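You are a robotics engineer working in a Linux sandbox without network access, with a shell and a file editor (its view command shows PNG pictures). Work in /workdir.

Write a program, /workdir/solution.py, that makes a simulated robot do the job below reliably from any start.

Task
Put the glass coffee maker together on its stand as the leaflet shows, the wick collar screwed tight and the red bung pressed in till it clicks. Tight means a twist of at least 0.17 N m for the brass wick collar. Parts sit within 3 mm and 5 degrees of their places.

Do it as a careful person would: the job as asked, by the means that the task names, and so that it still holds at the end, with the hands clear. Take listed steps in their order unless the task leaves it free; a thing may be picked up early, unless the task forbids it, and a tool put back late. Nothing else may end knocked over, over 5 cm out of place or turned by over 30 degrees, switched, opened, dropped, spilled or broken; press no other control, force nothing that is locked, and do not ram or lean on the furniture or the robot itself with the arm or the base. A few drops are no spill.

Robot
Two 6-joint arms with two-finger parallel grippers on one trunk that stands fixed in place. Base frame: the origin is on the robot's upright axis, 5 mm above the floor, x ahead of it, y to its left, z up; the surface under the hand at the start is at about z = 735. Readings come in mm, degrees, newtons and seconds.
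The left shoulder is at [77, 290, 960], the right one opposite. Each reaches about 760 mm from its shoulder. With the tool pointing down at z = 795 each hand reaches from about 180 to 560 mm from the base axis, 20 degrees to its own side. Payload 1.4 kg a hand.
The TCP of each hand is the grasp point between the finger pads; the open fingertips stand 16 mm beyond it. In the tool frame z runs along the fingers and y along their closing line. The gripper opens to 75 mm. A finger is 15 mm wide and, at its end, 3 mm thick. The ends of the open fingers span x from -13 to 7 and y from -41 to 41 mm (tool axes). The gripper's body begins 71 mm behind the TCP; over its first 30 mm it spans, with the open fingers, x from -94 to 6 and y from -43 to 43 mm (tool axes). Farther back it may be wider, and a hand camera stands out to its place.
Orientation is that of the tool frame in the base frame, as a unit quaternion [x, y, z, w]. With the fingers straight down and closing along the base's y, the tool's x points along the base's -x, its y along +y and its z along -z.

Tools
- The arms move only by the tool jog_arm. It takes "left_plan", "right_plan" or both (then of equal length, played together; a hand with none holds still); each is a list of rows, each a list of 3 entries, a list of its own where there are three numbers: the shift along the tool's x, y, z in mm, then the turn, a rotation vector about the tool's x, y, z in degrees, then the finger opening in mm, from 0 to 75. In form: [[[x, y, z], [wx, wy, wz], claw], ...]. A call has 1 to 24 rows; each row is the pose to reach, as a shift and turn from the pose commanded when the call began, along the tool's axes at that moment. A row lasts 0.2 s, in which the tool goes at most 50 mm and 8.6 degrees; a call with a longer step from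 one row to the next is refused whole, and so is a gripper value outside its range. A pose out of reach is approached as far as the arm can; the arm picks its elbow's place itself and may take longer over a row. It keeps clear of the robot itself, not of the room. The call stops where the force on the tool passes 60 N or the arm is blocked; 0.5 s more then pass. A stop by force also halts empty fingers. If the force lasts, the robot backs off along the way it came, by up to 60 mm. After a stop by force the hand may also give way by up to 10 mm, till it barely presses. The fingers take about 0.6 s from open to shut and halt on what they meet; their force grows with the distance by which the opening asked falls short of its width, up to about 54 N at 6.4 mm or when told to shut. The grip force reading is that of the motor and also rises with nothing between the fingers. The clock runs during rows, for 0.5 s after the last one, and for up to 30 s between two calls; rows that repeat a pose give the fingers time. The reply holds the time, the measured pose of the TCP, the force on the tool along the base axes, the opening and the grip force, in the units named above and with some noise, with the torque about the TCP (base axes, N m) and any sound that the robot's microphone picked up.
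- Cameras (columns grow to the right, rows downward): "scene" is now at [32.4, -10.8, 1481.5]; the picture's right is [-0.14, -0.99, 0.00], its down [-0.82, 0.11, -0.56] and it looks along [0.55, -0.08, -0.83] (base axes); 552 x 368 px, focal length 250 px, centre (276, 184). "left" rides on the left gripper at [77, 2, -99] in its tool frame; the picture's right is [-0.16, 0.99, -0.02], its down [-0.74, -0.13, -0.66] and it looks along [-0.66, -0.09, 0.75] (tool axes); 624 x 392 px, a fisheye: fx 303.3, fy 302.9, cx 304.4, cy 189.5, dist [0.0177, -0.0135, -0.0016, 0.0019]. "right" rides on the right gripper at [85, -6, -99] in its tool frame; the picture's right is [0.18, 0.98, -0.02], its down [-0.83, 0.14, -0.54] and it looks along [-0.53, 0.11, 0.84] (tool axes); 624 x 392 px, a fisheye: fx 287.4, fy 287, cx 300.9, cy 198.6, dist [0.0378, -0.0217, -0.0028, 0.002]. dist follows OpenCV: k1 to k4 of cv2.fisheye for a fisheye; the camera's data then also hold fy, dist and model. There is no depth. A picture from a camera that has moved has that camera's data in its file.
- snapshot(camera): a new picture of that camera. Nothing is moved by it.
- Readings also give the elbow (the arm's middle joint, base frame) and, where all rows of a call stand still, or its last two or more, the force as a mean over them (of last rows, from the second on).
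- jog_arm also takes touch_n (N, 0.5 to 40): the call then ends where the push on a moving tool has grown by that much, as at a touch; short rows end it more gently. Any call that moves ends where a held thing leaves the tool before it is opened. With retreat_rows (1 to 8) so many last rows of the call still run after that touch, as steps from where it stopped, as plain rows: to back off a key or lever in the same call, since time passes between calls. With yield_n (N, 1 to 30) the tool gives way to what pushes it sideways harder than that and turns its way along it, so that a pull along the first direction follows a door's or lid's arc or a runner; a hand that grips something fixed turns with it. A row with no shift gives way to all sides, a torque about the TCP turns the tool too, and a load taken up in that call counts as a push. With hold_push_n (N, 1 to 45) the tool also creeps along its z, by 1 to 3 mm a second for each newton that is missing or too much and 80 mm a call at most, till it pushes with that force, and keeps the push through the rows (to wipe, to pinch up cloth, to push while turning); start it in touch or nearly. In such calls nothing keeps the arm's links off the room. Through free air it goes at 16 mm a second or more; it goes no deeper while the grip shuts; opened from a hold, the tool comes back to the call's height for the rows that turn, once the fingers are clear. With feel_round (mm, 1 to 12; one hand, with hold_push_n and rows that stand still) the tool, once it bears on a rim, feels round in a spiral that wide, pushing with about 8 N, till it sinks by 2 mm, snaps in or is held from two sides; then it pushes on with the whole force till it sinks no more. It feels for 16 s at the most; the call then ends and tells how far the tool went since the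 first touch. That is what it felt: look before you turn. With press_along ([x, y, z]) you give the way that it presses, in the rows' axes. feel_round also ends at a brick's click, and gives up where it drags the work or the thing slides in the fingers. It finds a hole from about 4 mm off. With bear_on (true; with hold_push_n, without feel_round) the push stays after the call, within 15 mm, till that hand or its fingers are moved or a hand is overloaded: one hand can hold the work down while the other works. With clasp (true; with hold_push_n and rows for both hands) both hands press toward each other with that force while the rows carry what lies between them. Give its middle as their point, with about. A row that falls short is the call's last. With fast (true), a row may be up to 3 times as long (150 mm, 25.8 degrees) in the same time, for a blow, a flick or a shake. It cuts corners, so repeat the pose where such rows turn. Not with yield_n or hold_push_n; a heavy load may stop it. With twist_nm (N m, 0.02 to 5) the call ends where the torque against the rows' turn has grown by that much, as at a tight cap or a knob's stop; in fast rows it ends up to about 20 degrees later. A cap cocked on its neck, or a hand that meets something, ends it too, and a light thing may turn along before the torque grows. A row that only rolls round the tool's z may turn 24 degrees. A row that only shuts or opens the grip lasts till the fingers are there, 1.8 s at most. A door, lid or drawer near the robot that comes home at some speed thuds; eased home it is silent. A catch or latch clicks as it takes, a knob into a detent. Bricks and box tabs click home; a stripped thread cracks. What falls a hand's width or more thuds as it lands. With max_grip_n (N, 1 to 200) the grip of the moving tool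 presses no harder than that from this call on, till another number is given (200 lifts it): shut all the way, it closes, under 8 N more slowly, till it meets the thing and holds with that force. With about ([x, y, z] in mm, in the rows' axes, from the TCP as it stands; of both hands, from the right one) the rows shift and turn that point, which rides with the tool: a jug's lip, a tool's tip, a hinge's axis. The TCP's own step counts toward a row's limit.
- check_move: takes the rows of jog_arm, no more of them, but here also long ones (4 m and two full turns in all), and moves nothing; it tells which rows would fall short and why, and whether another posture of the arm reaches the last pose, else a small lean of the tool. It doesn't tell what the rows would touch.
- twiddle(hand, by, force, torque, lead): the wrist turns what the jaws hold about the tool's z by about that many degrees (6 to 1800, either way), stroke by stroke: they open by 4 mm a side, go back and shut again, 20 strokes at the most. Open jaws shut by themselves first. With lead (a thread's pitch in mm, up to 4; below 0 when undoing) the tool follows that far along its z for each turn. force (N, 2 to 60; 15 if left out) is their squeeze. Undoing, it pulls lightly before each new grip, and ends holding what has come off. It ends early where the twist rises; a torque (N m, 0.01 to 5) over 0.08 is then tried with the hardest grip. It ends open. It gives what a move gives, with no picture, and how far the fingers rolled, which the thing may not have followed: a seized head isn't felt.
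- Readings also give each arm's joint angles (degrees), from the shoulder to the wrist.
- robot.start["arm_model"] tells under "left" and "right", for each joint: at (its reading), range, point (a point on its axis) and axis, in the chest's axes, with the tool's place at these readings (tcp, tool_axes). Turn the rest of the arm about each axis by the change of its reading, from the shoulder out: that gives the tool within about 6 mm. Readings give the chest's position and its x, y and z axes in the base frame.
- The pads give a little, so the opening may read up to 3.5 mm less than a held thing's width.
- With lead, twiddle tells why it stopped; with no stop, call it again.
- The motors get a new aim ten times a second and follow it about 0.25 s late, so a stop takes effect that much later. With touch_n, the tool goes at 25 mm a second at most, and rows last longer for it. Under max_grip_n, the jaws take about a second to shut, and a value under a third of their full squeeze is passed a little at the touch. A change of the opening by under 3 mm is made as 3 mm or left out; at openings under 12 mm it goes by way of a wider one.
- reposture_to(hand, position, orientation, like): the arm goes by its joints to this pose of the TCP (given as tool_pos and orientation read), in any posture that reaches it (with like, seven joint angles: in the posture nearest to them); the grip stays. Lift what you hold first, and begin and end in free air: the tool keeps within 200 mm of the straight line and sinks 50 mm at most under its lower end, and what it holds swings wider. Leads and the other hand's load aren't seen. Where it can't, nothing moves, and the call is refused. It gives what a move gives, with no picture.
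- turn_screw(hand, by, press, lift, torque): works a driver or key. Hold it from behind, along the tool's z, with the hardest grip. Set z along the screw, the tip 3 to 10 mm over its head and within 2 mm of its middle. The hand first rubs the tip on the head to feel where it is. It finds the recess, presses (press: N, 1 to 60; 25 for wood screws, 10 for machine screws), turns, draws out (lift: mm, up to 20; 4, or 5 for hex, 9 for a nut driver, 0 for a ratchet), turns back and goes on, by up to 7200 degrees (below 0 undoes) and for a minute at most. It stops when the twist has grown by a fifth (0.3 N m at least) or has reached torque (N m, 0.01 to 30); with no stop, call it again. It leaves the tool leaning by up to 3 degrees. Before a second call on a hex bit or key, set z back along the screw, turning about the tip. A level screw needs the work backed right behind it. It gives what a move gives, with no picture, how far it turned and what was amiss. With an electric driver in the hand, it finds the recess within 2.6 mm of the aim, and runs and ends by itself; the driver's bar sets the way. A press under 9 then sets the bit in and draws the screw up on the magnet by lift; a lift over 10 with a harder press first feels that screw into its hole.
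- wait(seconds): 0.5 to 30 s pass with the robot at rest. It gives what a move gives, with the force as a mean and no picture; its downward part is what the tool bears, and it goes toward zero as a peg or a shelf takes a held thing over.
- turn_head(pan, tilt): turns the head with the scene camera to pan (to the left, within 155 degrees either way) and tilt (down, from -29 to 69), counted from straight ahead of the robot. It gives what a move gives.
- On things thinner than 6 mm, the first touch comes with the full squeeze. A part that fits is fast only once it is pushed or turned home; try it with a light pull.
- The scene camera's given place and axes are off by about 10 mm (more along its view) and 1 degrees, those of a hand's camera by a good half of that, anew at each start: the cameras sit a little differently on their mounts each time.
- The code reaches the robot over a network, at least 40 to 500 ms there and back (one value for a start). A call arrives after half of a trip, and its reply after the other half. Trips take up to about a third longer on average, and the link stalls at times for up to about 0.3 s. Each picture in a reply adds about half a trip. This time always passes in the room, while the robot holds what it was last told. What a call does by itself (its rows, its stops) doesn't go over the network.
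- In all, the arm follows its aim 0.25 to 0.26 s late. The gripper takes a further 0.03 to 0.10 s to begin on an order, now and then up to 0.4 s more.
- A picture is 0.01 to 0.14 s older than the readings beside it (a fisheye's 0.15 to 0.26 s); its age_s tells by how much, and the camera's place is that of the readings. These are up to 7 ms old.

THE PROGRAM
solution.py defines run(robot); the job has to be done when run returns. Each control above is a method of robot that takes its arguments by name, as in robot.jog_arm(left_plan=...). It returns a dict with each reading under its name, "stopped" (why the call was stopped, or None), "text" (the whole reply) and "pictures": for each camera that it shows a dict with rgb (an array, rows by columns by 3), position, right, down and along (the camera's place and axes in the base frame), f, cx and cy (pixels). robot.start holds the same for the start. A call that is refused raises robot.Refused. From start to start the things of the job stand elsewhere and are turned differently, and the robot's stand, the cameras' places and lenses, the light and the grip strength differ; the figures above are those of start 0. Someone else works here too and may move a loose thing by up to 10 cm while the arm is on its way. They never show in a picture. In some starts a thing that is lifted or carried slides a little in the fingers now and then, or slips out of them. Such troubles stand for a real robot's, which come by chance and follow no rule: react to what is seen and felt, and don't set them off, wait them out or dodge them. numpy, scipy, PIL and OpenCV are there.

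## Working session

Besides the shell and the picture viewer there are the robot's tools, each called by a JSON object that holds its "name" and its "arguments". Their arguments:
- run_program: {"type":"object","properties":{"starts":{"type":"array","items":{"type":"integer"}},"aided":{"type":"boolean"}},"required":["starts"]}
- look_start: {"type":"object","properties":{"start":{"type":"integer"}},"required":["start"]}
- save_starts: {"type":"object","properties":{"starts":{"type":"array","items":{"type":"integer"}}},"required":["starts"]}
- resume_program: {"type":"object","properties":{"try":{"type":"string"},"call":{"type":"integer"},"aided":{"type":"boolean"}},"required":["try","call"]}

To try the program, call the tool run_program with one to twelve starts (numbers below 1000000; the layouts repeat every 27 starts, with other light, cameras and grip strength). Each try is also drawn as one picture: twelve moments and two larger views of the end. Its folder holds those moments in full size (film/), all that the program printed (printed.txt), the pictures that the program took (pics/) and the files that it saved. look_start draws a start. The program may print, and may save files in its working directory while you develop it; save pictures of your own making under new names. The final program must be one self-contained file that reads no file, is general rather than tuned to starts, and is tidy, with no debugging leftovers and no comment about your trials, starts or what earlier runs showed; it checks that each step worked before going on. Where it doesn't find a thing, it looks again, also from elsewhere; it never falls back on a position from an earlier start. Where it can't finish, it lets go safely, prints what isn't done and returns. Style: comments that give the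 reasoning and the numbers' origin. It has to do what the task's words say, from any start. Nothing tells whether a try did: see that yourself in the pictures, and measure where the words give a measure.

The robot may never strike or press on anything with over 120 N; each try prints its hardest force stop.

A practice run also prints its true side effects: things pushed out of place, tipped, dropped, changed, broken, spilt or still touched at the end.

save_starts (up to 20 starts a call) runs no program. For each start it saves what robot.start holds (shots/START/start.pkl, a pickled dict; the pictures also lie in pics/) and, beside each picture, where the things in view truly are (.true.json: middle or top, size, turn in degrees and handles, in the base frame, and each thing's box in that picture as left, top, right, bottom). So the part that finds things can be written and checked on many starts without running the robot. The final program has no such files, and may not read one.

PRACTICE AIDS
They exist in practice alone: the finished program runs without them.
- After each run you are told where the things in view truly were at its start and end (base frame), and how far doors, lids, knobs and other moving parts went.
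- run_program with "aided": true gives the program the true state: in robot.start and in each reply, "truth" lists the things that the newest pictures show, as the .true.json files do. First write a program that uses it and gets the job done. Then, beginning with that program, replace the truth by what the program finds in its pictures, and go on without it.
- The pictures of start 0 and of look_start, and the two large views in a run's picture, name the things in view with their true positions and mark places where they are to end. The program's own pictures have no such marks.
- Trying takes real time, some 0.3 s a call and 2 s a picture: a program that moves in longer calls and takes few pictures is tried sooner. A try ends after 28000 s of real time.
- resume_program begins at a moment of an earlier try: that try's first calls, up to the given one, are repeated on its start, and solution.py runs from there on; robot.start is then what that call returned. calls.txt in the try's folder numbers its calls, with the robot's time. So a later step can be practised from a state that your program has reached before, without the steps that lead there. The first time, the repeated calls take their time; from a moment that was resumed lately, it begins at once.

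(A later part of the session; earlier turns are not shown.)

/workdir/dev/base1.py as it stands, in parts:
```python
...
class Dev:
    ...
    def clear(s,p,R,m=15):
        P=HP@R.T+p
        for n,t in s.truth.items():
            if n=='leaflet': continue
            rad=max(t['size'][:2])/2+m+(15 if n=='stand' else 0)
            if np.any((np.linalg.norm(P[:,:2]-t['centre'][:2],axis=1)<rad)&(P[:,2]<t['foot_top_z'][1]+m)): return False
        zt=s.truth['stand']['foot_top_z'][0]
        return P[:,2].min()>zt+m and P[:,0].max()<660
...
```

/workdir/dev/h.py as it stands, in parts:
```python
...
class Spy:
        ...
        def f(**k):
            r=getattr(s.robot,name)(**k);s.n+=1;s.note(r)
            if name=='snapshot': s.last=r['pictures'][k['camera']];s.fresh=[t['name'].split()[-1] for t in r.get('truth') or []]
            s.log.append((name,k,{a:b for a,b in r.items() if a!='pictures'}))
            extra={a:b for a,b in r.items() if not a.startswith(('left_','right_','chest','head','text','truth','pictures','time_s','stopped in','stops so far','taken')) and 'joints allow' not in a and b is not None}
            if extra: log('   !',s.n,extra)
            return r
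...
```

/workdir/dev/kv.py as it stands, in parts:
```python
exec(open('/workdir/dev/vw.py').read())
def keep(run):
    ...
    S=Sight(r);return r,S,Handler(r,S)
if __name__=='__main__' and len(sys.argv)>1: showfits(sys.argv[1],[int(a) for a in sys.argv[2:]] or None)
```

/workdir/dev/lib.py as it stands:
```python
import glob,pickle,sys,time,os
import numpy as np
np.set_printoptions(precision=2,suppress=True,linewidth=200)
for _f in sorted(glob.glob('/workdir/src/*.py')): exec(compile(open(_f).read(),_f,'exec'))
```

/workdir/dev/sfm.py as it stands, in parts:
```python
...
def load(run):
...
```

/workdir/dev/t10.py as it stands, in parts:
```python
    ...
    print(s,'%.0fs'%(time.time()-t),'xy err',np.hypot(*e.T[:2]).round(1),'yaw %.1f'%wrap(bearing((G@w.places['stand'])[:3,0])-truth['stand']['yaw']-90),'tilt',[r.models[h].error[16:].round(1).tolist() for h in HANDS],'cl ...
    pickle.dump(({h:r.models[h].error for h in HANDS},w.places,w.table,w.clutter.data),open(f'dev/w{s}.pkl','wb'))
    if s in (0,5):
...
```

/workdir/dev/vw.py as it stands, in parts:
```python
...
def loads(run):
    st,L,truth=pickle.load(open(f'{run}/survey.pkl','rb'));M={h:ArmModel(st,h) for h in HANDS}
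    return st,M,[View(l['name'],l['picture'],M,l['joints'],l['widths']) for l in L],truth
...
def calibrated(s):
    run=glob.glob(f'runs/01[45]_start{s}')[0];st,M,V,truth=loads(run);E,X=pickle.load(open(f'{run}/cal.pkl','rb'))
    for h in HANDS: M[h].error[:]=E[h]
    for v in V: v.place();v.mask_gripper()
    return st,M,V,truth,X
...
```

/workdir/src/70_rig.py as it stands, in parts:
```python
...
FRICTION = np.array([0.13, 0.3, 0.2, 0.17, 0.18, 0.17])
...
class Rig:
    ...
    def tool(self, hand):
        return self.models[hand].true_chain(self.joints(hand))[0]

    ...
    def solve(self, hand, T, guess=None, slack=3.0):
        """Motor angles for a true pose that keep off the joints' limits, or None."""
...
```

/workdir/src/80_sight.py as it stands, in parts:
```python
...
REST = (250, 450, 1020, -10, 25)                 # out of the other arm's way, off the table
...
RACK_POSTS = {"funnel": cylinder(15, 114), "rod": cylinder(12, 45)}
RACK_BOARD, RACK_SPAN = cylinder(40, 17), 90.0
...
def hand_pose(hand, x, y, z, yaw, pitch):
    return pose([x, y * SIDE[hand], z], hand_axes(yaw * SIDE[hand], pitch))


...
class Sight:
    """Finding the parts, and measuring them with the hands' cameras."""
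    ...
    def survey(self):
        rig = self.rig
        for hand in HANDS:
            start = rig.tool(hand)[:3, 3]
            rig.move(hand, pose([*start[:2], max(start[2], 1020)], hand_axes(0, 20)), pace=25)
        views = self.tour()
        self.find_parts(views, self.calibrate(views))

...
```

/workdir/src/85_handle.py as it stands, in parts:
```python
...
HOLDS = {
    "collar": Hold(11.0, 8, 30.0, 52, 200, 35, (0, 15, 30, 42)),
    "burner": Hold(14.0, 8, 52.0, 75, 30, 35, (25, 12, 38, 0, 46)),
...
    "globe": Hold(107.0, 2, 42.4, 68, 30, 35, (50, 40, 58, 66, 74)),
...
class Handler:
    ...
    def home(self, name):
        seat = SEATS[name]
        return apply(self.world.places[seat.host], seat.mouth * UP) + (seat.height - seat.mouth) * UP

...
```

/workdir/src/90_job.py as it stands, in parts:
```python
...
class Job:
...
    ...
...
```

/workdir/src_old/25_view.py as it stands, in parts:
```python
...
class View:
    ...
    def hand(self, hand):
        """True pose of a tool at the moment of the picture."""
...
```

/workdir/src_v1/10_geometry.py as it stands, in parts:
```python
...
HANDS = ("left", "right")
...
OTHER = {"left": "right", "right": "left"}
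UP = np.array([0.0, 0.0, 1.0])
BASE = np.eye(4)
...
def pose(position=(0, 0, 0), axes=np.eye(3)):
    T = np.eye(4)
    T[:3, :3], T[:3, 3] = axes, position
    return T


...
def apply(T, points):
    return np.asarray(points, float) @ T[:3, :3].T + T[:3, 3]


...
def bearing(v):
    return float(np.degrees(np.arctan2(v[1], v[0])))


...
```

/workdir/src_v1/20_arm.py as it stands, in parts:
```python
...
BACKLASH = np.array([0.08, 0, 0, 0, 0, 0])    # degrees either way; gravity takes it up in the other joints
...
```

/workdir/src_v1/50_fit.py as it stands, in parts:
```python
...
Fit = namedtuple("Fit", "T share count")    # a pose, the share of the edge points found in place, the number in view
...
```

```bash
                    if self.confirm(name, nearest_views(views, middle(name, T), 6)):
                        return
                    del world.places[name]
                    world.loose.discard(name)
        raise Trouble(f"cannot find the {name} again")

    def rise(self, hand, height):
        """Lift a hand that is lower than this, drawing it in as far as its reach asks."""
        rig, T = self.rig, self.rig.tool(hand)
        back = unit((rig.models[hand].base - T[:3, 3]) * [1, 1, 0])
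        targets = [shifted(T, (height - T[2, 3]) * UP + behind * back) for behind in (0, 30, 60, 100)]
        target = next((target for target in targets if rig.solve(hand, target, rig.motors[hand]) is not None), None)
        if T[2, 3] < height and target is not None:
            rig.move(hand, target, pace=15)

    def measure_grip(self, hand):
        """Measure the held part in the hand's own picture: it can slide along the pads and swivel between them."""
        name, grip = self.rig.loads[hand]
        view, pivot = self.rig.look(hand), apply(inverse(grip), [0, 0, 5])
        fits = [fit_shape(SHAPES[name], grip, spread, [self.sighting(view, name, view.hands[hand])], pivot)
                for spread in ([1, 0.4, 1, 0.4, 1, 0], [4, 0.4, 4, 0.5, 7, 0])]
        fit = fits[1] if fits[1].share > fits[0].share + 0.05 else fits[0]
        if is_good(fit):
            self.rig.loads[hand] = name, fit.T
        return is_good(fit)

    def relate(self, name, start, spread, host, level, views, pivot=(0, 0, 0)):
        """Fit a part in views that also show the top of another, which they are first lined up on.

        What is wrong with a camera's pose moves both parts alike in its picture, and drops out.
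        """
        sightings, place = [], self.world.places[host]
        for view in views:
            _, _, others = self.sighting(view, host)
            anchor = fit_shape(Upper(SHAPES[host], level), place, [3, 3, 3, 0, 0, 0], [(view, BASE, others)])
            if is_good(anchor):
                sightings.append(self.sighting(view, name, anchor.T @ inverse(place)))
        return fit_shape(SHAPES[name], start, spread, sightings, pivot) if sightings else Fit(start, 0.0, 0)
'''
head=head.replace('''def hand_pose(''','''def is_good(fit):
    return fit.share >= GOOD_SHARE and fit.count >= ENOUGH_EDGES


def hand_pose(''',1)
head=head.replace('''GOOD_SHARE, ENOUGH''','''HAND_ROOM = 110.0                         # the gripper's body and its camera reach this far from the fingertips
GOOD_SHARE, ENOUGH''',1)
open('/workdir/src/80_sight.py','w').write(head+tail)
E
python3 /tmp/s80.py
cat > src/85_handle.py <<'E'


# ----------------------------------------------------------------- handling

# How each part is held: the height above its foot and the depth along the tool's z at which the
# pads meet it, its width there, the opening for the approach, the squeeze (N; glass gets little),
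# the lift that frees it, and the hand's pitches, best first. Steep hands don't reach high or far;
# flat ones, beyond 50 degrees, have their camera on the table when they take a low part.
Hold = namedtuple("Hold", "height depth width opening squeeze lift pitches")
HOLDS = {
    "collar": Hold(11.0, 8, 30.0, 52, 200, 35, (0, 15, 30, 42)),
    "burner": Hold(14.0, 8, 52.0, 75, 30, 35, (25, 12, 38, 0, 46)),
    "lamp": Hold(40.0, 8, 30.0, 46, 200, 35, (50, 56, 40, 25, 0)),
    "globe": Hold(107.0, 2, 42.4, 68, 30, 35, (50, 40, 58, 66, 74)),
    "bung": Hold(23.5, 8, 43.0, 66, 20, 35, (36, 44, 26, 50, 15)),
    "funnel": Hold(154.0, 2, 73.0, 75, 25, 118, (70, 62, 78, 86)),
    "rod": Hold(91.0, 8, 13.2, 30, 25, 48, (44, 50, 56, 62, 68)),
    "lid": Hold(27.0, 8, 22.0, 46, 25, 35, (44, 50, 36, 25)),
}
# Where each part goes: onto which other, the height of its foot in that one's frame when home,
# how much higher it is when its tip is level with the mouth, and the height above which the other's
# edges belong to that mouth; all of these follow from the shapes. Then the push (N) that beds it
# down, and by how many degrees it leans on arrival, because a flatter hand reaches higher.
Seat = namedtuple("Seat", "host height entry mouth push lean")
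SEATS = {
    "collar": Seat("burner", 35.0, 3.0, 20.0, 4, 0),
    "lamp": Seat("stand", Stand.PLATE_TOP, 0.0, 12.0, 0, 0),
    "globe": Seat("stand", 75.5, 8.5, 74.0, 2, 0),
    "bung": Seat("globe", 110.5, 14.5, 92.0, 12, 0),
    "funnel": Seat("bung", -73.3, 100.0, 14.0, 3, 0),
    "rod": Seat("funnel", 82.5, 109.5, 183.0, 0, 22),
    "lid": Seat("funnel", 185.4, 6.6, 183.0, 1, 8),
}
HOVER = 20.0    # how far above the mouth a part arrives
Plan = namedtuple("Plan", "score hand pitch")


def hosts(name):
    """The parts that bear this one when it is home, from the top down."""
    return (SEATS[name].host, *hosts(SEATS[name].host)) if name in SEATS else ()


def nominal_grip(name, pitch):
    """The part's pose in the tool frame when it is taken as intended."""
    hold, R = HOLDS[name], hand_axes(0, pitch)
    return inverse(pose(hold.height * UP - hold.depth * R[:, 2], R))


def backed(T, distance):
    return shifted(T, -distance * T[:3, 2])


class Berth(namedtuple("Berth", "position rise lean touching hands pitches", defaults=(0, 0, (), HANDS, None))):
    """A place for a part's foot; how high above it the part must be able to come, and its lean there;
    the things that it and the fingers may come near; and the hands and pitches that will do."""

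    def tool(self, grip, yaw, height=0.0):
        """The tool's pose, at that yaw, that has the held part so high above the place."""
        lean = self.lean * max(height, 0) / max(self.rise, 1)
        R = turn([0, 0, yaw]) @ turn([0, -lean, 0]) @ turn([0, 0, -hand_yaw(inverse(grip))])
        return pose(self.position + height * UP, R) @ inverse(grip)


def flat_berth(position, **options):
    """For standing a part on something flat: it comes in along the fingers, to just above it."""
    return Berth(position + 6 * UP, **options)


class Handler:
    """Taking parts, putting them down and fitting them together."""

    def __init__(self, rig, sight):
        self.rig, self.sight, self.world = rig, sight, rig.world

    # ---- planning

    def stance(self, hand, name, grip, berth):
        """Score and yaw of the best heading for a hand to have a part at a berth, or (-inf, None)."""
        rig, best = self.rig, (-np.inf, None)
        radial = bearing(berth.position - rig.models[hand].base)
        for offset in (0, 15, -15, 30, -30, 45, -45, 60, -60):
            T = berth.tool(grip, radial + offset)
            postures = [rig.solve(hand, T)]
            for other in (berth.tool(grip, radial + offset, berth.rise), backed(T, 60)):
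                postures.append(None if postures[-1] is None else rig.solve(hand, other, postures[0]))
            if postures[-1] is None:
                continue
            room = min(rig.clearance(hand, joints, HOLDS[name].opening, ("table", name, *berth.touching)) for joints in postures)
            score = min(room, 20) + min(*map(rig.models[hand].slack, postures), 14) - abs(offset) / 15
            if room > 3 and score > best[0]:
                best = (score, radial + offset)
            if best[0] > 33 - abs(offset) / 15:
                break
        return best

    def source(self, name, T=None):
        """The berth from which a part is taken. If it leans, the spot where the pads meet it counts."""
        T, hold = self.world.places[name] if T is None else T, HOLDS[name]
        on_host = name in SEATS and name != "lamp" and SEATS[name].host in self.world.places and np.linalg.norm(T[:3, 3] - self.home(name)) < 30
        return Berth(apply(T, hold.height * UP) - hold.height * UP, hold.lift, touching=hosts(name) if on_host else ())

    def plan(self, name, source, goal):
        """The best hand and pitch with which to carry a part from one berth to another, or None."""
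        plans = []
        for hand, (rank, pitch) in product(goal.hands, enumerate(goal.pitches or HOLDS[name].pitches)):
            if all(plan.score < 34 - 1.5 * rank for plan in plans):
                grip = nominal_grip(name, pitch)
                score = self.stance(hand, name, grip, source)[0]
                score = min(score, self.stance(hand, name, grip, goal)[0]) if score > -np.inf else score
                plans.append(Plan(score - 1.5 * rank, hand, pitch))
        return max(plans) if max(plans).score > -np.inf else None

    def free_spots(self, name, around):
        """Places on the table with room for a part, the nearest to a point first. They lie among
        the places where parts are found, so that there is surely table under them."""
        spots = np.array([(x, y, self.world.table) for x in range(330, 511, 20) for y in range(-340, 341, 20)])
        room = np.array([self.world.clearance(spot[None] + 10 * UP, ignore=("table", name)) for spot in spots]) - SHAPES[name].radius
        cost = np.linalg.norm((spots - around)[:, :2], axis=1) - 3 * np.minimum(room, 55)
        return [spots[n] for n in np.argsort(cost) if room[n] > 22]

    def stopover(self, name, goal, reaches):
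        """A free place that passes a test and from which some hand can take the part on to the goal."""
        for spot in self.free_spots(name, goal.position * [0.85, 0.7, 1])[::3] if name not in RACK_FOOT else ():
            if reaches(flat_berth(spot)) and self.plan(name, self.source(name, pose(spot)), goal):
                return spot
        raise Trouble(f"no hand can bring the {name} to its place")

    # ---- taking and leaving

    def holder(self, name):
        return next((hand for hand, load in self.rig.loads.items() if load[0] == name), None)

    def close_on(self, hand, name, grip, yaw, backs=(25, 0)):
        """Bring the open fingers round a part and shut them. False if it is not there."""
        rig, hold = self.rig, HOLDS[name]
        # Each look is from nearer and leaves less way to go by dead reckoning.
        for back in backs:
            if not self.sight.confirm(name, [rig.look(hand)]):
                return False
            target = backed(self.source(name).tool(grip, yaw), back)
            rig.move(hand, target, pace=6)
            rig.settle(hand, target)
        rig.span[hand] = rig.grip(hand, 0, max_grip_n=hold.squeeze)
        if not -4.5 < rig.span[hand] - hold.width < 2:    # the pads give by up to 3.5 mm
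            return False
        grip = inverse(rig.tool(hand)) @ self.world.places.pop(name)
        grip = spun(grip, hand_yaw(inverse(grip)))               # its y along the closing line
        grip[1, 3] -= apply(grip, hold.height * UP)[1]           # the pads have centred it
        rig.loads[hand] = name, grip
        self.world.loose.discard(name)
        return True

    def pick(self, name, plan):
        """Take a part and lift it, unless it or a neighbour turns out to be elsewhere."""
        rig, hold, hand = self.rig, HOLDS[name], plan.hand
        self.sight.rest(OTHER[hand])
        grip, source = nominal_grip(name, plan.pitch), self.source(name)
        yaw = self.stance(hand, name, grip, source)[1]
        if yaw is None:
            return
        rig.travel(hand, rig.solve(hand, backed(source.tool(grip, yaw), 60)))
        rig.grip(hand, hold.opening)
        # Of the loose things only the globe is tall enough to be upset by the hand.
        if not self.sight.review(hand, source.position, {"globe"} - {name}):
            return
        if not self.close_on(hand, name, grip, yaw):
            rig.grip(hand, hold.opening)
            rig.move(hand, backed(source.tool(grip, yaw), 60), pace=8)
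            self.sight.check(name, hand)
            return
        start = rig.tool(hand)
        rig.move(hand, shifted(start, 6 * UP), pace=3)
        rig.move(hand, shifted(start, hold.lift * UP), pace=6)
        self.sight.measure_grip(hand)

    def release(self, hand, opening=None):
        """Let go and back out along the fingers."""
        rig, name = self.rig, self.rig.loads[hand][0]
        self.world.places[name] = rig.held(hand)
        del rig.loads[hand]
        rig.grip(hand, opening or HOLDS[name].opening)
        rig.move(hand, backed(rig.tool(hand), 60), pace=8)

    def bring(self, hand, berth):
        """Carry the held part to where it comes in to a berth; returns the hand's yaw there."""
        rig, (name, grip) = self.rig, self.rig.loads[hand]
        self.sight.rest(OTHER[hand])
        yaw = self.stance(hand, name, grip, berth)[1]
        if yaw is None:
            raise Trouble(f"no room to put the {name} down")
        rig.travel(hand, rig.solve(hand, berth.tool(grip, yaw, berth.rise) if berth.rise else backed(berth.tool(grip, yaw), 55)))
        self.sight.measure_grip(hand)
        return yaw

    def set_down(self, hand, berth, yaw):
        rig, (name, grip) = self.rig, self.rig.loads[hand]
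        rig.move(hand, berth.tool(grip, yaw), pace=6)
        rig.settle(hand, berth.tool(grip, yaw))
        # The arm is soft: an aim 2.5 mm too low presses with less than a newton.
        rig.move(hand, berth.tool(grip, yaw, -8.5), pace=2.5, free=False)
        self.release(hand)
        self.world.places[name] = pose(np.r_[self.world.places[name][:2, 3], berth.position[2] - 6])

    def put(self, hand, spot):
        """Stand the held part on the table, unless something has been moved near the spot."""
        name = self.rig.loads[hand][0]
        yaw = self.bring(hand, flat_berth(spot))
        if self.sight.review(hand, spot, self.world.loose):
            self.set_down(hand, flat_berth(spot), yaw)
            self.world.loose.add(name)
            self.sight.check(name, hand, [self.rig.look(hand)])

    def fetch(self, name, goal):
        """Get a part into a hand that can take it to the goal, by way of a stopover if none can at once."""
        for _ in range(10):
            hand = self.holder(name)
            if hand:
                grip = self.rig.loads[hand][1]
                pitch = 180 - lean(grip)
                suits = hand in goal.hands and min(abs(pitch - wanted) for wanted in goal.pitches or [pitch]) < 7
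                if suits and self.stance(hand, name, grip, goal)[1] is not None:
                    return hand
                self.put(hand, self.stopover(name, goal, lambda berth: self.stance(hand, name, grip, berth)[1] is not None))
            else:
                for hand in HANDS:
                    self.sight.rest(hand)
                source = self.source(name)
                plan = self.plan(name, source, goal)
                self.pick(name, plan or self.plan(name, source, flat_berth(self.stopover(name, goal, lambda berth: self.plan(name, source, berth)))))
        raise Trouble(f"cannot get hold of the {name}")

    # ---- fitting

    def home(self, name):
        seat = SEATS[name]
        return apply(self.world.places[seat.host], seat.mouth * UP) + (seat.height - seat.mouth) * UP

    def seat_berth(self, name, **options):
        seat = SEATS[name]
        return Berth(self.home(name), seat.entry + HOVER, seat.lean, hosts(name), **options)

    def line_up(self, hand, yaw):
        """Hold the part just over the mouth, measured against it with the other hand's camera and its own."""
        rig, name = self.rig, self.rig.loads[hand][0]
        seat, berth = SEATS[name], self.seat_berth(name)
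        mouth, sway = berth.position + seat.entry * UP, 1.0 if SHAPES[name].height > 50 else 0.5
        rig.settle(hand, berth.tool(rig.loads[hand][1], yaw, seat.entry + 9))
        views, spread = self.sight.watch(OTHER[hand], [mouth, mouth + 25 * UP], through=hosts(name)), 3.0
        for _ in range(4):
            held = rig.held(hand)
            fit = self.sight.relate(name, held, [spread, spread, spread, sway, sway, 0], seat.host, seat.mouth,
                                    views + [rig.look(hand)], HOLDS[name].height / 2 * UP)
            if not is_good(fit):
                raise Trouble(f"cannot see the {name} over the {seat.host}")
            rig.loads[hand] = name, inverse(rig.tool(hand)) @ fit.T
            if spread < 3 and np.linalg.norm((fit.T[:3, 3] - mouth)[:2]) < 0.9:
                return
            rig.settle(hand, berth.tool(rig.loads[hand][1], yaw, seat.entry + 5), tolerance=0.5)
            views, spread = [rig.look(OTHER[hand])], 1.0

    def insert(self, hand):
        """Bring the held part to its seat and lower it in; returns the hand's yaw."""
        rig, name = self.rig, self.rig.loads[hand][0]
        seat, berth = SEATS[name], self.seat_berth(name)
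        yaw = self.bring(hand, berth)
        self.line_up(hand, yaw)
        self.sight.rest(OTHER[hand])
        grip = rig.loads[hand][1]
        # The fingers that hold the rod come down on the funnel's rim before the rod is quite home.
        fingers = gripper_points(round(HOLDS[name].opening))
        lowest = next((height for height in range(0, 30) if name != "rod" or
                       self.world.clearance(apply(berth.tool(grip, yaw, height), fingers)) > 2.5), 30)
        for height in sorted({max(seat.entry - depth, lowest) for depth in (14, 45, 110)}, reverse=True):
            rig.move(hand, berth.tool(grip, yaw, height - 1.5 * (height == 0)), pace=1.5 if height > seat.entry - 20 else 3.5, free=False)
            if height == 0:
                self.bear(hand, berth.tool(grip, yaw), seat.push, apply(grip, HOLDS[name].height * UP))
            # What rests on a rim holds the soft arm up.
            if (rig.held(hand)[:3, 3] - berth.position)[2] > height + 5:
                rig.move(hand, berth.tool(grip, yaw, berth.rise), pace=4)
                raise Trouble(f"the {name} does not go into the {seat.host}")
        return yaw

    def bear(self, hand, T, push, point):
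        """Push down for a moment."""
        for force in (*np.linspace(0, push, int(push / 4) + 2)[1:], 0):
            self.rig.follow(hand, [T], 8, -force * UP, point)

    def is_home(self, name, hand):
        """Whether a part that has been let go sits well within the 3 mm and 5 degrees that are allowed."""
        seat, shape, home = SEATS[name], SHAPES[name], pose(self.home(name))
        mouth, pivot = home[:3, 3] + max(seat.entry, 10) * UP, max(seat.entry, 10) * UP
        self.world.places[name], views = home, [self.rig.look(hand)]
        for watcher in (OTHER[hand], hand, None):
            fit = self.sight.relate(name, home, [2, 2, 2.5, 2, 2, 0], seat.host, seat.mouth, views, pivot)
            if is_good(fit) and np.linalg.norm(middle(name, fit.T) - middle(name, home)) < 2.2 and lean(fit.T) < 3.5:
                return True
            if watcher:
                views += self.sight.watch(watcher, [mouth], through=(name, *hosts(name)))
        self.world.places[name] = fit.T
        return False
E
cat > src/90_job.py <<'E'


# ------------------------------------------------------------------- the job

STROKE = 106.0         # the wrist rolls 118 degrees either way
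THREAD = 1150.0        # the collar seats after three turns
TABLE_PRESS = 22.0     # N; the table then holds the burner with 0.1 N m, twice what the thread runs with
TIGHT = 0.32           # N m; 0.17 are asked, and the reading is good to about 0.06
BUNG_PRESS = 53.0      # N; a push fit may take 42, friction costs a few, and the robot stops at 60
FINGERTIP = np.array([0.0, 0.0, 14.2])


class Job:
    """The leaflet's steps."""

    def __init__(self, robot):
        self.world = World()
        self.rig = Rig(robot, self.world)
        self.sight = Sight(self.rig)
        self.handler = Handler(self.rig, self.sight)

    # ---- the wick collar

    def can_screw(self, hand, spot):
        """Whether the hand, pointing down, can roll all the way round a burner at this spot."""
        rig, radial = self.rig, bearing(spot - self.rig.models[hand].base)
        for yaw in np.linspace(-STROKE, STROKE, 9):
            joints = rig.solve(hand, Berth(spot).tool(nominal_grip("lamp", 0), radial + yaw), slack=6)
            if joints is None or rig.clearance(hand, joints, HOLDS["lamp"].opening, ("burner", "collar", "lamp", "table")) < 18:
                return False
        return 280 < np.linalg.norm((spot - rig.models[hand].base)[:2]) < 420

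    def workplace(self, name):
        """Have the burner stand where a hand can screw it; returns that hand."""
        handler, places = self.handler, self.world.places
        collar = self.rig.held(handler.holder("collar")) if handler.holder("collar") else places.get("collar", places.get(name))
        hands = sorted(HANDS, key=lambda hand: -SIDE[hand] * collar[1, 3])
        for _ in range(4):
            if name in places and self.can_screw(hands[0], places[name][:3, 3]):
                return hands[0]
            for hand in list(self.rig.loads):
                if self.rig.loads[hand][0] != name:
                    self.lay_aside(hand)
            spots = handler.free_spots(name, np.array([380, 200 * SIDE[hands[0]], 0]))
            spot = next((spot for spot in spots if self.can_screw(hands[0], spot)), None)
            if spot is None:
                hands.reverse()
            else:
                handler.put(handler.fetch(name, flat_berth(spot)), spot)
        raise Trouble("no room to screw the collar on")

    def start_collar(self):
        hand = self.workplace("burner")
        self.handler.fetch("collar", self.handler.seat_berth("collar", hands=(hand,), pitches=(0,)))
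        if not self.sight.check("burner", OTHER[hand], [self.rig.look(OTHER[hand])]):
            raise Trouble("the burner was moved")
        self.handler.insert(hand)
        if not self.sight.review(hand, self.handler.home("collar"), {"globe"}) and not self.can_screw(hand, self.world.places["burner"][:3, 3]):
            raise Trouble("the globe was moved into the way")
        self.run_down(hand, THREAD)

    def roll(self, hand, berth, grip, yaw, pace, press=0.0):
        """Roll the hand about the collar to a yaw (from the arm's own direction)."""
        rig, radial = self.rig, bearing(berth.position - self.rig.models[hand].base)
        start = wrap(hand_yaw(rig.tool(hand)) - radial)
        yaws = radial + np.linspace(start, yaw, int(abs(yaw - start) / 8) + 2)[1:]
        if not rig.follow(hand, [berth.tool(grip, yaw) for yaw in yaws], pace, -press * UP, (0, 0, HOLDS["collar"].depth)):
            raise Trouble("the hand was stopped while it turned the collar")
        return start - yaw

    def run_down(self, hand, angle):
        """Turn the held collar down its thread, pressing so that the table holds the burner."""
        rig, world, handler = self.rig, self.world, self.handler
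        while True:
            berth, grip = Berth(rig.held(hand)[:3, 3]), rig.loads[hand][1]
            for press in (TABLE_PRESS / 2, TABLE_PRESS):
                rig.follow(hand, [berth.tool(grip, hand_yaw(rig.tool(hand)))], 15, -press * UP, (0, 0, HOLDS["collar"].depth))
            angle -= self.roll(hand, berth, grip, -STROKE, 28, TABLE_PRESS)
            self.roll(hand, berth, grip, -STROKE, 15)
            del rig.loads[hand]
            rig.grip(hand, HOLDS["lamp"].opening)
            # From here on the two count as one; the collar is at most 4.5 mm higher than that shape has it.
            world.places.pop("burner", None)
            world.loose.discard("burner")
            world.places["lamp"] = pose(np.r_[berth.position[:2], world.table])
            world.loose.add("lamp")
            berth, grip = Berth(world.places["lamp"][:3, 3] + 2 * UP), nominal_grip("lamp", 0)
            yaw = STROKE if angle > 0 else 0
            self.roll(hand, berth, grip, yaw, 36)
            rig.adapt(hand)
            if not handler.close_on(hand, "lamp", grip, hand_yaw(rig.tool(hand)), backs=(2,)):
                raise Trouble("lost the collar while turning it")
            if angle <= 0:
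                return

    def meeting(self, hand):
        """Where this hand can hold the lamp in the air by its collar while the other takes its body
        from the side: the berth, this hand's yaw, and the other's grip and yaw."""
        rig, other, best = self.rig, OTHER[hand], (-np.inf,)
        R = hand_axes(0, 90)
        side_grip = inverse(pose(11 * UP - 6 * R[:, 2], R))
        for x, y, height in product((340, 370, 400), (90, 130, 170, 210), (150, 175, 200)):
            berth = Berth(np.array([x, y * SIDE[hand], self.world.table + height]))
            across = bearing(berth.position - rig.models[other].base)
            T = berth.tool(side_grip, across)
            postures = [(other, rig.solve(other, T)), (other, rig.solve(other, backed(T, 70)))]
            postures += [(hand, rig.solve(hand, berth.tool(rig.loads[hand][1], across + yaw))) for yaw in self.air_stroke(hand)]
            if all(joints is not None for _, joints in postures):
                room = min(rig.clearance(arm, joints, wary=True) for arm, joints in postures)
                score = min(room, 30) + min(*(rig.models[arm].slack(joints) for arm, joints in postures), 12) - height / 50
                best = max(best, (score, berth, across), key=lambda option: option[0]) if room > 12 else best
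        if len(best) == 1:
            raise Trouble("no room for both hands at the burner")
        return best[1], best[2], side_grip

    @staticmethod
    def air_stroke(hand):
        """First and last yaw, from that of the other hand, between which the grippers clear each other."""
        return (10, -60) if hand == "left" else (60, -10)

    def twist(self, hand):
        """The torque about the vertical on the hand, as a mean of several readings."""
        return np.mean([self.rig.call("wait", seconds=0.5)[hand + "_wrist_torque"][2] for _ in range(4)])

    def tighten_collar(self):
        rig, world, handler = self.rig, self.world, self.handler
        hand = handler.holder("lamp")
        if hand is None or lean(rig.loads[hand][1]) < 172:
            hand = self.workplace("lamp")
            handler.fetch("lamp", Berth(world.places["lamp"][:3, 3], 35, hands=(hand,), pitches=(0,)))
        other = OTHER[hand]
        self.sight.rest(other)
        self.sight.rise(hand, world.table + 85)
        if not self.sight.measure_grip(hand):
            raise Trouble("the collar has not caught its thread")
        berth, across, side_grip = self.meeting(hand)
        first, last = across + np.array(self.air_stroke(hand))
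        grip = rig.loads[hand][1]
        rig.travel(hand, rig.solve(hand, berth.tool(grip, first)))
        rig.settle(hand, berth.tool(grip, first))
        rig.grip(other, OPEN)
        rig.travel(other, rig.solve(other, backed(berth.tool(side_grip, across), 70)))
        lamp = rig.held(hand)
        for back in (30, 0):
            fit = self.sight.fit("lamp", lamp, [3, 3, 3, 1, 1, 0], [rig.look(other)])
            if not is_good(fit):
                raise Trouble("the second hand cannot see the burner")
            lamp = fit.T
            rig.settle(other, backed(Berth(lamp[:3, 3]).tool(side_grip, across), back))
        try:
            if abs(rig.grip(other, 0, max_grip_n=40) - HOLDS["burner"].width) > 4:
                raise Trouble("the second hand missed the burner")
            berth, tight = Berth(rig.held(hand)[:3, 3]), False
            for yaw in np.arange(first - 4, last, -4):
                rig.follow(hand, [berth.tool(grip, yaw)], 10)
                tight = rig.reply[hand + "_wrist_torque"][2] > TIGHT - 0.12 and self.twist(hand) > TIGHT
                if tight:
                    break
            rig.follow(hand, [berth.tool(grip, hand_yaw(rig.tool(hand)) + 2)], 10)
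        finally:
            rig.grip(other, OPEN)
            rig.move(other, backed(rig.tool(other), 70))
        self.sight.rest(other)
        if not tight:
            self.lay_aside(hand)
            hand = self.workplace("lamp")
            handler.fetch("lamp", Berth(world.places["lamp"][:3, 3], 35, hands=(hand,), pitches=(0,)))
            raise Trouble("the collar is not tight yet")

    # ---- the burner

    def guide(self, distance):
        """A point of the guide's middle line on the plate, so far before the ring's middle."""
        return apply(self.world.places["stand"], [-distance, 0, Stand.PLATE_TOP])

    def place_lamp(self):
        """Stand the lamp in the mouth of the guide: nearer than 50 mm the fingers would meet the ring."""
        rig, handler = self.rig, self.handler
        hand = handler.fetch("lamp", flat_berth(self.guide(52), pitches=(50, 56)))
        yaw = handler.bring(hand, flat_berth(self.guide(52)))
        if not self.sight.check("stand", OTHER[hand], [rig.look(hand)]):
            raise Trouble("the stand was moved")
        handler.set_down(hand, flat_berth(self.guide(52)), yaw)

    def pusher(self, R, distance):
        """The tool's pose with these axes whose shut fingertips touch a lamp so far before its place."""
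        lamp, ahead = self.guide(distance), self.world.places["stand"][:3, 0]
        T = pose(lamp - 26 * ahead + 13 * UP - R @ FINGERTIP, R)
        for _ in range(3):
            T = shifted(T, SHAPES["lamp"].distance(apply(T, gripper_points(0)) - lamp).min() * ahead)
        return T

    def push_stance(self, distance):
        """The hand and axes for the push. Only a gripper turned on its side fits between table and ring."""
        rig, options = self.rig, []
        for hand, yaw, pitch, roll in product(HANDS, range(-45, 46, 15), (48, 56), (-90, -70, 70, 90)):
            R = hand_axes(bearing(self.world.places["stand"][:3, 0]) + yaw, pitch) @ turn([0, 0, roll])
            first, last = self.pusher(R, distance + 8), self.pusher(R, -2)
            natural = rig.solve(hand, first @ pose(axes=turn([0, 0, -roll])), slack=-8)
            postures = [None if natural is None else rig.solve(hand, first, natural + [0, 0, 0, 0, 0, -roll])]
            for T in (last, backed(first, 50)):
                postures.append(None if postures[-1] is None else rig.solve(hand, T, postures[0]))
            if postures[-1] is not None:
                room = min(rig.clearance(hand, joints, 0, ("lamp",)) for joints in postures)
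                score = 2 * min(room, 9) + min(*map(rig.models[hand].slack, postures), 12) - abs(yaw) / 6
                options += [(score, hand, R, postures[-1])] * (room > 4)
        if not options:
            raise Trouble("no hand can push the burner in")
        return max(options, key=lambda option: option[0])[1:]

    def slide_lamp(self):
        rig, world, handler = self.rig, self.world, self.handler

        def distance():
            return -apply(inverse(world.places["stand"]), world.places["lamp"][:3, 3])[0]

        if "lamp" in world.loose or handler.holder("lamp"):
            self.place_lamp()
        for hand in HANDS:
            self.sight.rest(hand)
        hand, R, posture = self.push_stance(distance())
        rig.grip(hand, 0, max_grip_n=20)
        rig.travel(hand, posture)
        self.sight.review(hand, self.guide(110), {"globe"})
        view = rig.look(hand)
        if not (self.sight.confirm("stand", [view]) and self.sight.confirm("lamp", [view])):
            raise Trouble("cannot see the burner on the stand")
        first = self.pusher(R, distance() + 8)
        rig.move(hand, first, pace=6)
        rig.settle(hand, first)
        # 2 mm beyond the guide's end the soft arm pushes with about a newton, too little to move the stand.
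        rig.move(hand, self.pusher(R, -2), pace=2.5, free=False)
        rig.move(hand, self.pusher(R, 30), pace=6)
        rig.move(hand, backed(rig.tool(hand), 30), pace=8)
        if not handler.is_home("lamp", hand):
            raise Trouble("the burner is not under the ring")

    # ---- the glassware

    def assemble(self, name):
        handler = self.handler
        hand = handler.fetch(name, handler.seat_berth(name))
        handler.insert(hand)
        handler.release(hand)
        if name != "bung" and not handler.is_home(name, hand):
            raise Trouble(f"the {name} does not sit right")

    def press_bung(self):
        """Press on the bung's top with both fingertips, harder and harder, till it snaps in."""
        rig, world = self.rig, self.world
        for hand in HANDS:
            self.sight.rest(hand)
        world.places["bung"] = pose(self.handler.home("bung"))
        top, tip = apply(world.places["bung"], SHAPES["bung"].height * UP), FINGERTIP + [5.5, 0, 0]
        hand = min(HANDS, key=lambda hand: np.linalg.norm(top - rig.models[hand].base))
        # The steeper the hand, the less the push bends its soft wrist.
        steepest = (hand_axes(bearing(top - rig.models[hand].base), pitch) for pitch in range(10, 50, 3))
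        R = next((R for R in steepest if rig.solve(hand, pose(top + 25 * UP - R @ tip, R)) is not None), None)
        if R is None:
            raise Trouble("the bung is out of reach")
        rig.grip(hand, 27)    # the tips then stand midway between the bung's hole and its edge
        rig.travel(hand, rig.solve(hand, pose(top + 25 * UP - R @ tip, R)))
        if not self.sight.confirm("bung", [rig.look(hand)]):
            raise Trouble("cannot see the bung in the globe's neck")
        T = pose(apply(world.places["bung"], SHAPES["bung"].height * UP) - R @ tip, R)
        rig.settle(hand, shifted(T, 4 * UP))
        rig.move(hand, shifted(T, -2 * UP), pace=2, free=False)
        T, model = rig.tool(hand), rig.models[hand]
        for force in np.arange(BUNG_PRESS % 4 + 4, BUNG_PRESS + 1, 4):
            # An aim that is 200 mm ahead of the tool counts as a blocked arm, except in a held push.
            aim, options = model.chain(rig.aim[hand])[0], {}
            if apart(aim, model.chain(rig.motors[hand])[0])[0] > 150:
                options = dict(hold_push_n=float(min(force, 45)), press_along=(-aim[2, :3]).tolist())
                rig.aim_unsure[hand] = True
            if not rig.follow(hand, [T], 14, -force * UP, tip, **options) or "snap" in rig.heard:
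                break
        rig.follow(hand, [T], 20)
        for height in (10, 25, 25):
            rig.move(hand, shifted(T, height * UP), pace=6, free=rig.tool(hand)[2, 3] > T[2, 3] + 3)
        if "snap" not in rig.heard:
            raise Trouble("the bung has not clicked")
        if not self.handler.is_home("bung", hand):
            raise Trouble("the bung does not sit right")

    # ---- the whole

    def lay_aside(self, hand):
        handler, (name, grip) = self.handler, self.rig.loads[hand]
        spots = handler.free_spots(name, self.rig.held(hand)[:3, 3])
        handler.put(hand, next(spot for spot in spots if handler.stance(hand, name, grip, flat_berth(spot))[1] is not None))

    def steps(self):
        return [("finding the parts", self.sight.survey),
                ("screwing the collar on", self.start_collar), ("tightening the collar", self.tighten_collar),
                ("sliding the burner under the ring", self.slide_lamp),
                ("the globe", lambda: self.assemble("globe")), ("the bung", lambda: self.assemble("bung")),
                ("pressing the bung in", self.press_bung), ("the funnel", lambda: self.assemble("funnel")),
                ("the filter rod", lambda: self.assemble("rod")), ("the lid", lambda: self.assemble("lid"))]
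E
cat > dev/full.py <<'E'
trace(Job,'workplace','start_collar','run_down','tighten_collar','place_lamp','slide_lamp','assemble','press_bung','lay_aside')
trace(Handler,'insert','is_home','close_on','set_down','stopover');trace(Sight,'review','check','measure_grip')
_twist=Job.twist
def twist(s,h):
    t=_twist(s,h);r=s.rig;log('   twist %.3f'%t,'lag',(r.aim[h]-r.motors[h]).round(1),'other',r.reply[OTHER[h]+'_wrist_torque']);return t
Job.twist=twist
def job_of(robot,path=None):
    r=begin(robot,path);j=Job.__new__(Job);j.rig,j.world=r,r.world;j.sight=Sight(r);j.handler=Handler(r,j.sight);return j
def go(robot,path=None,first=0,last=99,pre=None):
    j=job_of(robot,path);r=j.rig
    try:
        if pre: pre(j)
        for k,(text,step) in enumerate(j.steps()):
            if first<=k<=last:
                QUIET[0]=k==0;step();mark(r,f'step{k}');tell(r,*r.robot.fresh)
    finally: finish(r)
E
sed -i 's/src\/\[1-8\]\*.py dev\/h.py/src\/[1-8]*.py src\/90_job.py dev\/h.py dev\/full.py/' dev/mk.sh
python3 - <<'E'
p='/workdir/dev/h.py';s=open(p).read()
s=s.replace("opening loads'","opening loads span heard'").replace("print('mark',tag,r.robot.n)","print(tag,r.robot.n,end='; ')")
open(p,'w').write(s)
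E
cat > dev/x12.py <<'E'
def run(robot): go(robot,'/workdir/runs/016_start5/state_survey.pkl',1)
E
dev/mk.sh dev/x12.py
```

```text
(no output)
```

```bash
cd /workdir && python3 - <<'E'
import pickle
d=pickle.load(open('/workdir/dev/w3.pkl','rb'));print(type(d),[type(x) for x in d])
E
cat > dev/dry.py <<'E'
exec(open('/workdir/dev/vw.py').read())
import traceback
STIFFNESS=STIFFNESS*1e9;FRICTION=FRICTION*0;BACKLASH=BACKLASH*0
class Stub:
    def __init__(s,r,h): s.hands={h:r.tool(h) for h in HANDS};s.loads={};s.name=h
def fit_shape(shape,start,*a,**k): return Fit(start,0.8,100)
Sight.sighting=lambda s,v,n,f=BASE:(v,f,[])
VERB=os.environ.get('V')
def job_for(s,edit=None):
    st=pickle.load(open(glob.glob(f'runs/01[45]_start{s}')[0]+'/survey.pkl','rb'))[0];E,places,table,clutter=pickle.load(open(f'dev/w{s}.pkl','rb'))
    j=Job(type('R0',(),dict(start=st)));r=j.rig;w=j.world;r.reply=dict(r.reply);r.n=0;r.looks=0;r.rows=0
    for h in HANDS: r.models[h].error[:]=E[h];r.motors[h]=r.aim[h]=r.solve(h,hand_pose(h,*REST))
    w.table=table;w.places={k:v.copy() for k,v in places.items()};w.loose=set(places)-{'stand','funnel','rod'};w.clutter=None if clutter is None else cKDTree(getattr(clutter,'data',clutter))
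    if edit: edit(w)
    feet={name:np.r_[w.places[name][:2,3],w.table] for name in RACK_POSTS}
    w.fixtures=[(RACK_POSTS[name],pose(foot)) for name,foot in feet.items()]+[(RACK_BOARD,pose(foot)) for foot in np.linspace(*feet.values(),3)]
    def jog(h,aims,**o):
        r.n+=1;r.rows+=len(aims);r.motors[h]=r.aim[h]=aims[-1];r.reply[h+'_wrist_torque']=[0,0,1];return True
    def grip(h,o,**k):
        r.opening[h]=float(o);wd=o
        if o==0:
            tip=apply(r.tool(h),[0,0,6]);near=[n for n,T in w.places.items() if n in HOLDS and np.linalg.norm(apply(T,HOLDS[n].height*UP)-tip)<8]
            wd=HOLDS[near[0]].width if near else 52 if OTHER[h] in r.loads else 0
        r.reply[h+'_width']=wd;r.n+=1;return wd
    def look(h): r.looks+=1;return Stub(r,h)
    r.jog,r.grip,r.look,r.call=jog,grip,look,lambda *a,**k:r.reply;r.heard='snap'
    return j
NOTES=[]
def note(cls,n,f):
    g=getattr(cls,n)
    def k(s,*a,**kw):
        out=g(s,*a,**kw);t=f(s,out,*a,**kw)
        if t: NOTES.append(t)
        return out
    setattr(cls,n,k)
note(Handler,'pick',lambda s,o,n,p:f'{n}:{p.hand[0]}{p.pitch}({p.score:.0f})')
note(Handler,'put',lambda s,o,h,p:f'put{p[0]:.0f},{p[1]:.0f}')
note(Job,'push_stance',lambda s,o,d:f'push:{o[0][0]}')
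note(Sight,'watch',lambda s,o,h,p,count=2,*a,**k:f'w{len(o)}' if len(o)<count else '')
note(Handler,'release',lambda s,o,h:(f'drop{(s.world.places["rod"][2,3]-s.home("rod")[2]):.0f}' if 'rod' in s.world.places and s.world.places['rod'][2,3]>s.world.table+100 and 'lid' in s.world.loose else ''))
def dry(s,edit=None):
    j=job_for(s,edit);NOTES.clear();t=time.time();w=j.world;P=w.places['stand']
    try:
        for text,step in j.steps()[1:]: step()
    except Exception as e:
        NOTES.append('FAIL '+text+': '+repr(e))
        if not isinstance(e,Trouble) or VERB: traceback.print_exc()
    print(s,P[:2,3].round(),round(bearing(P[:3,0])),f'{time.time()-t:.0f}s calls {j.rig.n} rows {j.rig.rows} looks {j.rig.looks}',*NOTES,flush=True)
if __name__=='__main__':
    for s in sys.argv[1:]: dry(int(s))
E
export OMP_NUM_THREADS=1; python3 dev/dry.py 5
```

```text
<class 'tuple'> [<class 'dict'>, <class 'dict'>, <class 'numpy.float64'>, <class 'numpy.ndarray'>]
5 [497. -99.] -10 26s calls 228 rows 1858 looks 94 burner:l25(34) put350,240 collar:l0(32) put330,-40 lamp:r50(23) push:l globe:l50(34) bung:r36(34) funnel:r70(34) rod:r44(34) drop10 lid:r44(32)
```

```bash
cd /workdir && export OMP_NUM_THREADS=1; (python3 dev/dry.py 0 1 2 3 4 6 7 > /tmp/a.txt 2>&1 &) ; python3 dev/dry.py 8 9 10 11 12 13 > /tmp/b.txt 2>&1; sleep 25; cat /tmp/a.txt /tmp/b.txt
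```

```text
0 [ 537. -137.] 22 32s calls 185 rows 1548 looks 76 burner:r38(29) put330,220 burner:l25(34) put410,340 collar:l15(32) put350,240 collar:l0(32) w1 put350,-100 lamp:r50(27) push:r globe:l50(34) w1 bung:r36(34) FAIL pressing the bung in: Trouble('no free way for the right arm')
1 [ 509. -149.] -25 1s calls 0 rows 0 looks 0 FAIL screwing the collar on: Trouble('no free way for the left arm')
2 [533. -97.] 33 4s calls 66 rows 554 looks 19 collar:l0(14) FAIL tightening the collar: Trouble('no room for both hands at the burner')
3 [507.  11.] -18 1s calls 0 rows 0 looks 0 FAIL screwing the collar on: Trouble('no free way for the left arm')
4 [492.  -1.] 33 28s calls 203 rows 1703 looks 83 burner:l25(33) put390,220 collar:l0(34) put330,-80 lamp:r50(28) push:r globe:l50(34) bung:l36(34) funnel:r70(34) rod:r44(34) FAIL the filter rod: Trouble('no free way for the left arm')
6 [517.   2.] -4 28s calls 134 rows 1224 looks 53 collar:l0(34) put330,0 lamp:l50(26) push:l globe:l50(34) bung:l36(34) FAIL the bung: Trouble('no free way for the right arm')
7 [513. -68.] 32 27s calls 228 rows 1870 looks 92 collar:l15(32) put330,80 collar:l0(34) put330,-40 lamp:r50(26) push:r globe:l50(34) bung:r36(34) funnel:r70(34) rod:r44(34) drop10 lid:r44(34)
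8 [ 498. -109.] 37 4s calls 13 rows 100 looks 9 burner:l25(34) put450,260 FAIL screwing the collar on: Trouble('no free way for the left arm')
9 [491.  14.] -15 4s calls 66 rows 567 looks 21 collar:l0(31) FAIL tightening the collar: Trouble('no room for both hands at the burner')
10 [485. -18.] -19 40s calls 240 rows 2112 looks 101 burner:l25(34) put350,300 collar:l42(10) put330,80 collar:l0(34) put330,60 lamp:l50(26) push:l globe:l50(34) bung:r36(34) funnel:r70(34) rod:r44(34) drop10 lid:r44(34)
11 [490.  59.] 10 43s calls 216 rows 1852 looks 90 burner:l25(32) put410,180 collar:l42(27) put330,100 collar:l0(34) put330,0 lamp:r50(25) push:l globe:l50(34) bung:l36(32) funnel:r70(34) rod:r44(34) FAIL the filter rod: Trouble('no free way for the left arm')
12 [518. -33.] -16 33s calls 228 rows 1943 looks 94 burner:l25(33) put410,180 collar:l0(28) put350,20 lamp:r50(23) push:l globe:l50(34) bung:l36(34) funnel:r70(34) rod:r44(34) drop10 lid:r44(34)
13 [479.  95.] -7 4s calls 66 rows 554 looks 19 collar:l0(32) FAIL tightening the collar: Trouble('no room for both hands at the burner')
```

{"name": "resume_program", "arguments": {"try": "016_start5", "call": 72, "aided": true}}

```text
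start 5: the program crashed; ended at 690 s after 402 calls; force stops 0; side effects: balloon globe is still touched; picture: runs/026_start5/film.png
truly, at the start (base frame, mm): coffee maker stand middle [481.0, -97.0, 777.0], turned -100.0 degrees; copper spirit burner middle [474.0, 51.0, 751.0], turned -88.0 degrees; glass globe middle [563.0, 192.0, 795.0], turned -85.0 degrees; glass funnel middle [538.0, -348.0, 843.0], turned -92.0 degrees; blue filter rod middle [541.0, -258.0, 798.0], turned -92.0 degrees; black funnel lid middle [352.0, -208.0, 750.0], turned -114.0 degrees; brass wick collar middle [395.0, 153.0, 743.0], turned -114.0 degrees; red rubber bung middle [463.0, 165.0, 746.0], turned -101.0 degrees
truly, at the end (base frame, mm): coffee maker stand middle [481.0, -97.0, 777.0], turned -100.0 degrees; copper spirit burner middle [492.0, -99.0, 765.0], turned 111.0 degrees; glass globe middle [494.0, -98.0, 900.0], turned -116.0 degrees; glass funnel middle [538.0, -348.0, 843.0], turned -92.0 degrees; blue filter rod middle [541.0, -258.0, 798.0], turned -92.0 degrees; black funnel lid middle [352.0, -208.0, 750.0], turned -114.0 degrees; brass wick collar middle [492.0, -99.0, 787.0], turned 52.0 degrees; red rubber bung middle [463.0, 165.0, 746.0], turned -101.0 degrees; leaflet middle [735.0, 159.0, 865.0], turned -89.0 degrees
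step1 277; step2 329; step3 396; Traceback (most recent call last):
  File "<frozen runpy>", line 203, in _run_module_as_main
  File "<frozen runpy>", line 88, in _run_code
  File "solution.py", line 2091, in run
    def run(robot): go(robot,'/workdir/runs/016_start5/state_survey.pkl',1)
                    ~~^^^^^^^^^^^^^^^^^^^^^^^^^^^^^^^^^^^^^^^^^^^^^^^^^^^^^
  File "solution.py", line 2089, in go
    QUIET[0]=k==0;step();mark(r,f'step{k}');tell(r,*r.robot.fresh)
                  ~~~~^^
  File "solution.py", line 2007, in <lambda>
    ("the globe", lambda: self.assemble("globe")), ("the bung", lambda: self.assemble("bung")),
                          ~~~~~~~~~~~~~^^^^^^^^^
  File "solution.py", line 2047, in g
    return f(s,*a,**k)
  File "solution.py", line 1954, in assemble
    handler.insert(hand)
    ~~~~~~~~~~~~~~^^^^^^
  File "solution.py", line 2047, in g
    return f(s,*a,**k)
  File "solution.py", line 1691, in insert
    raise Trouble(f"the {name} does not go into the {seat.host}")
<run_path>.Trouble: the globe does not go into the stand
```

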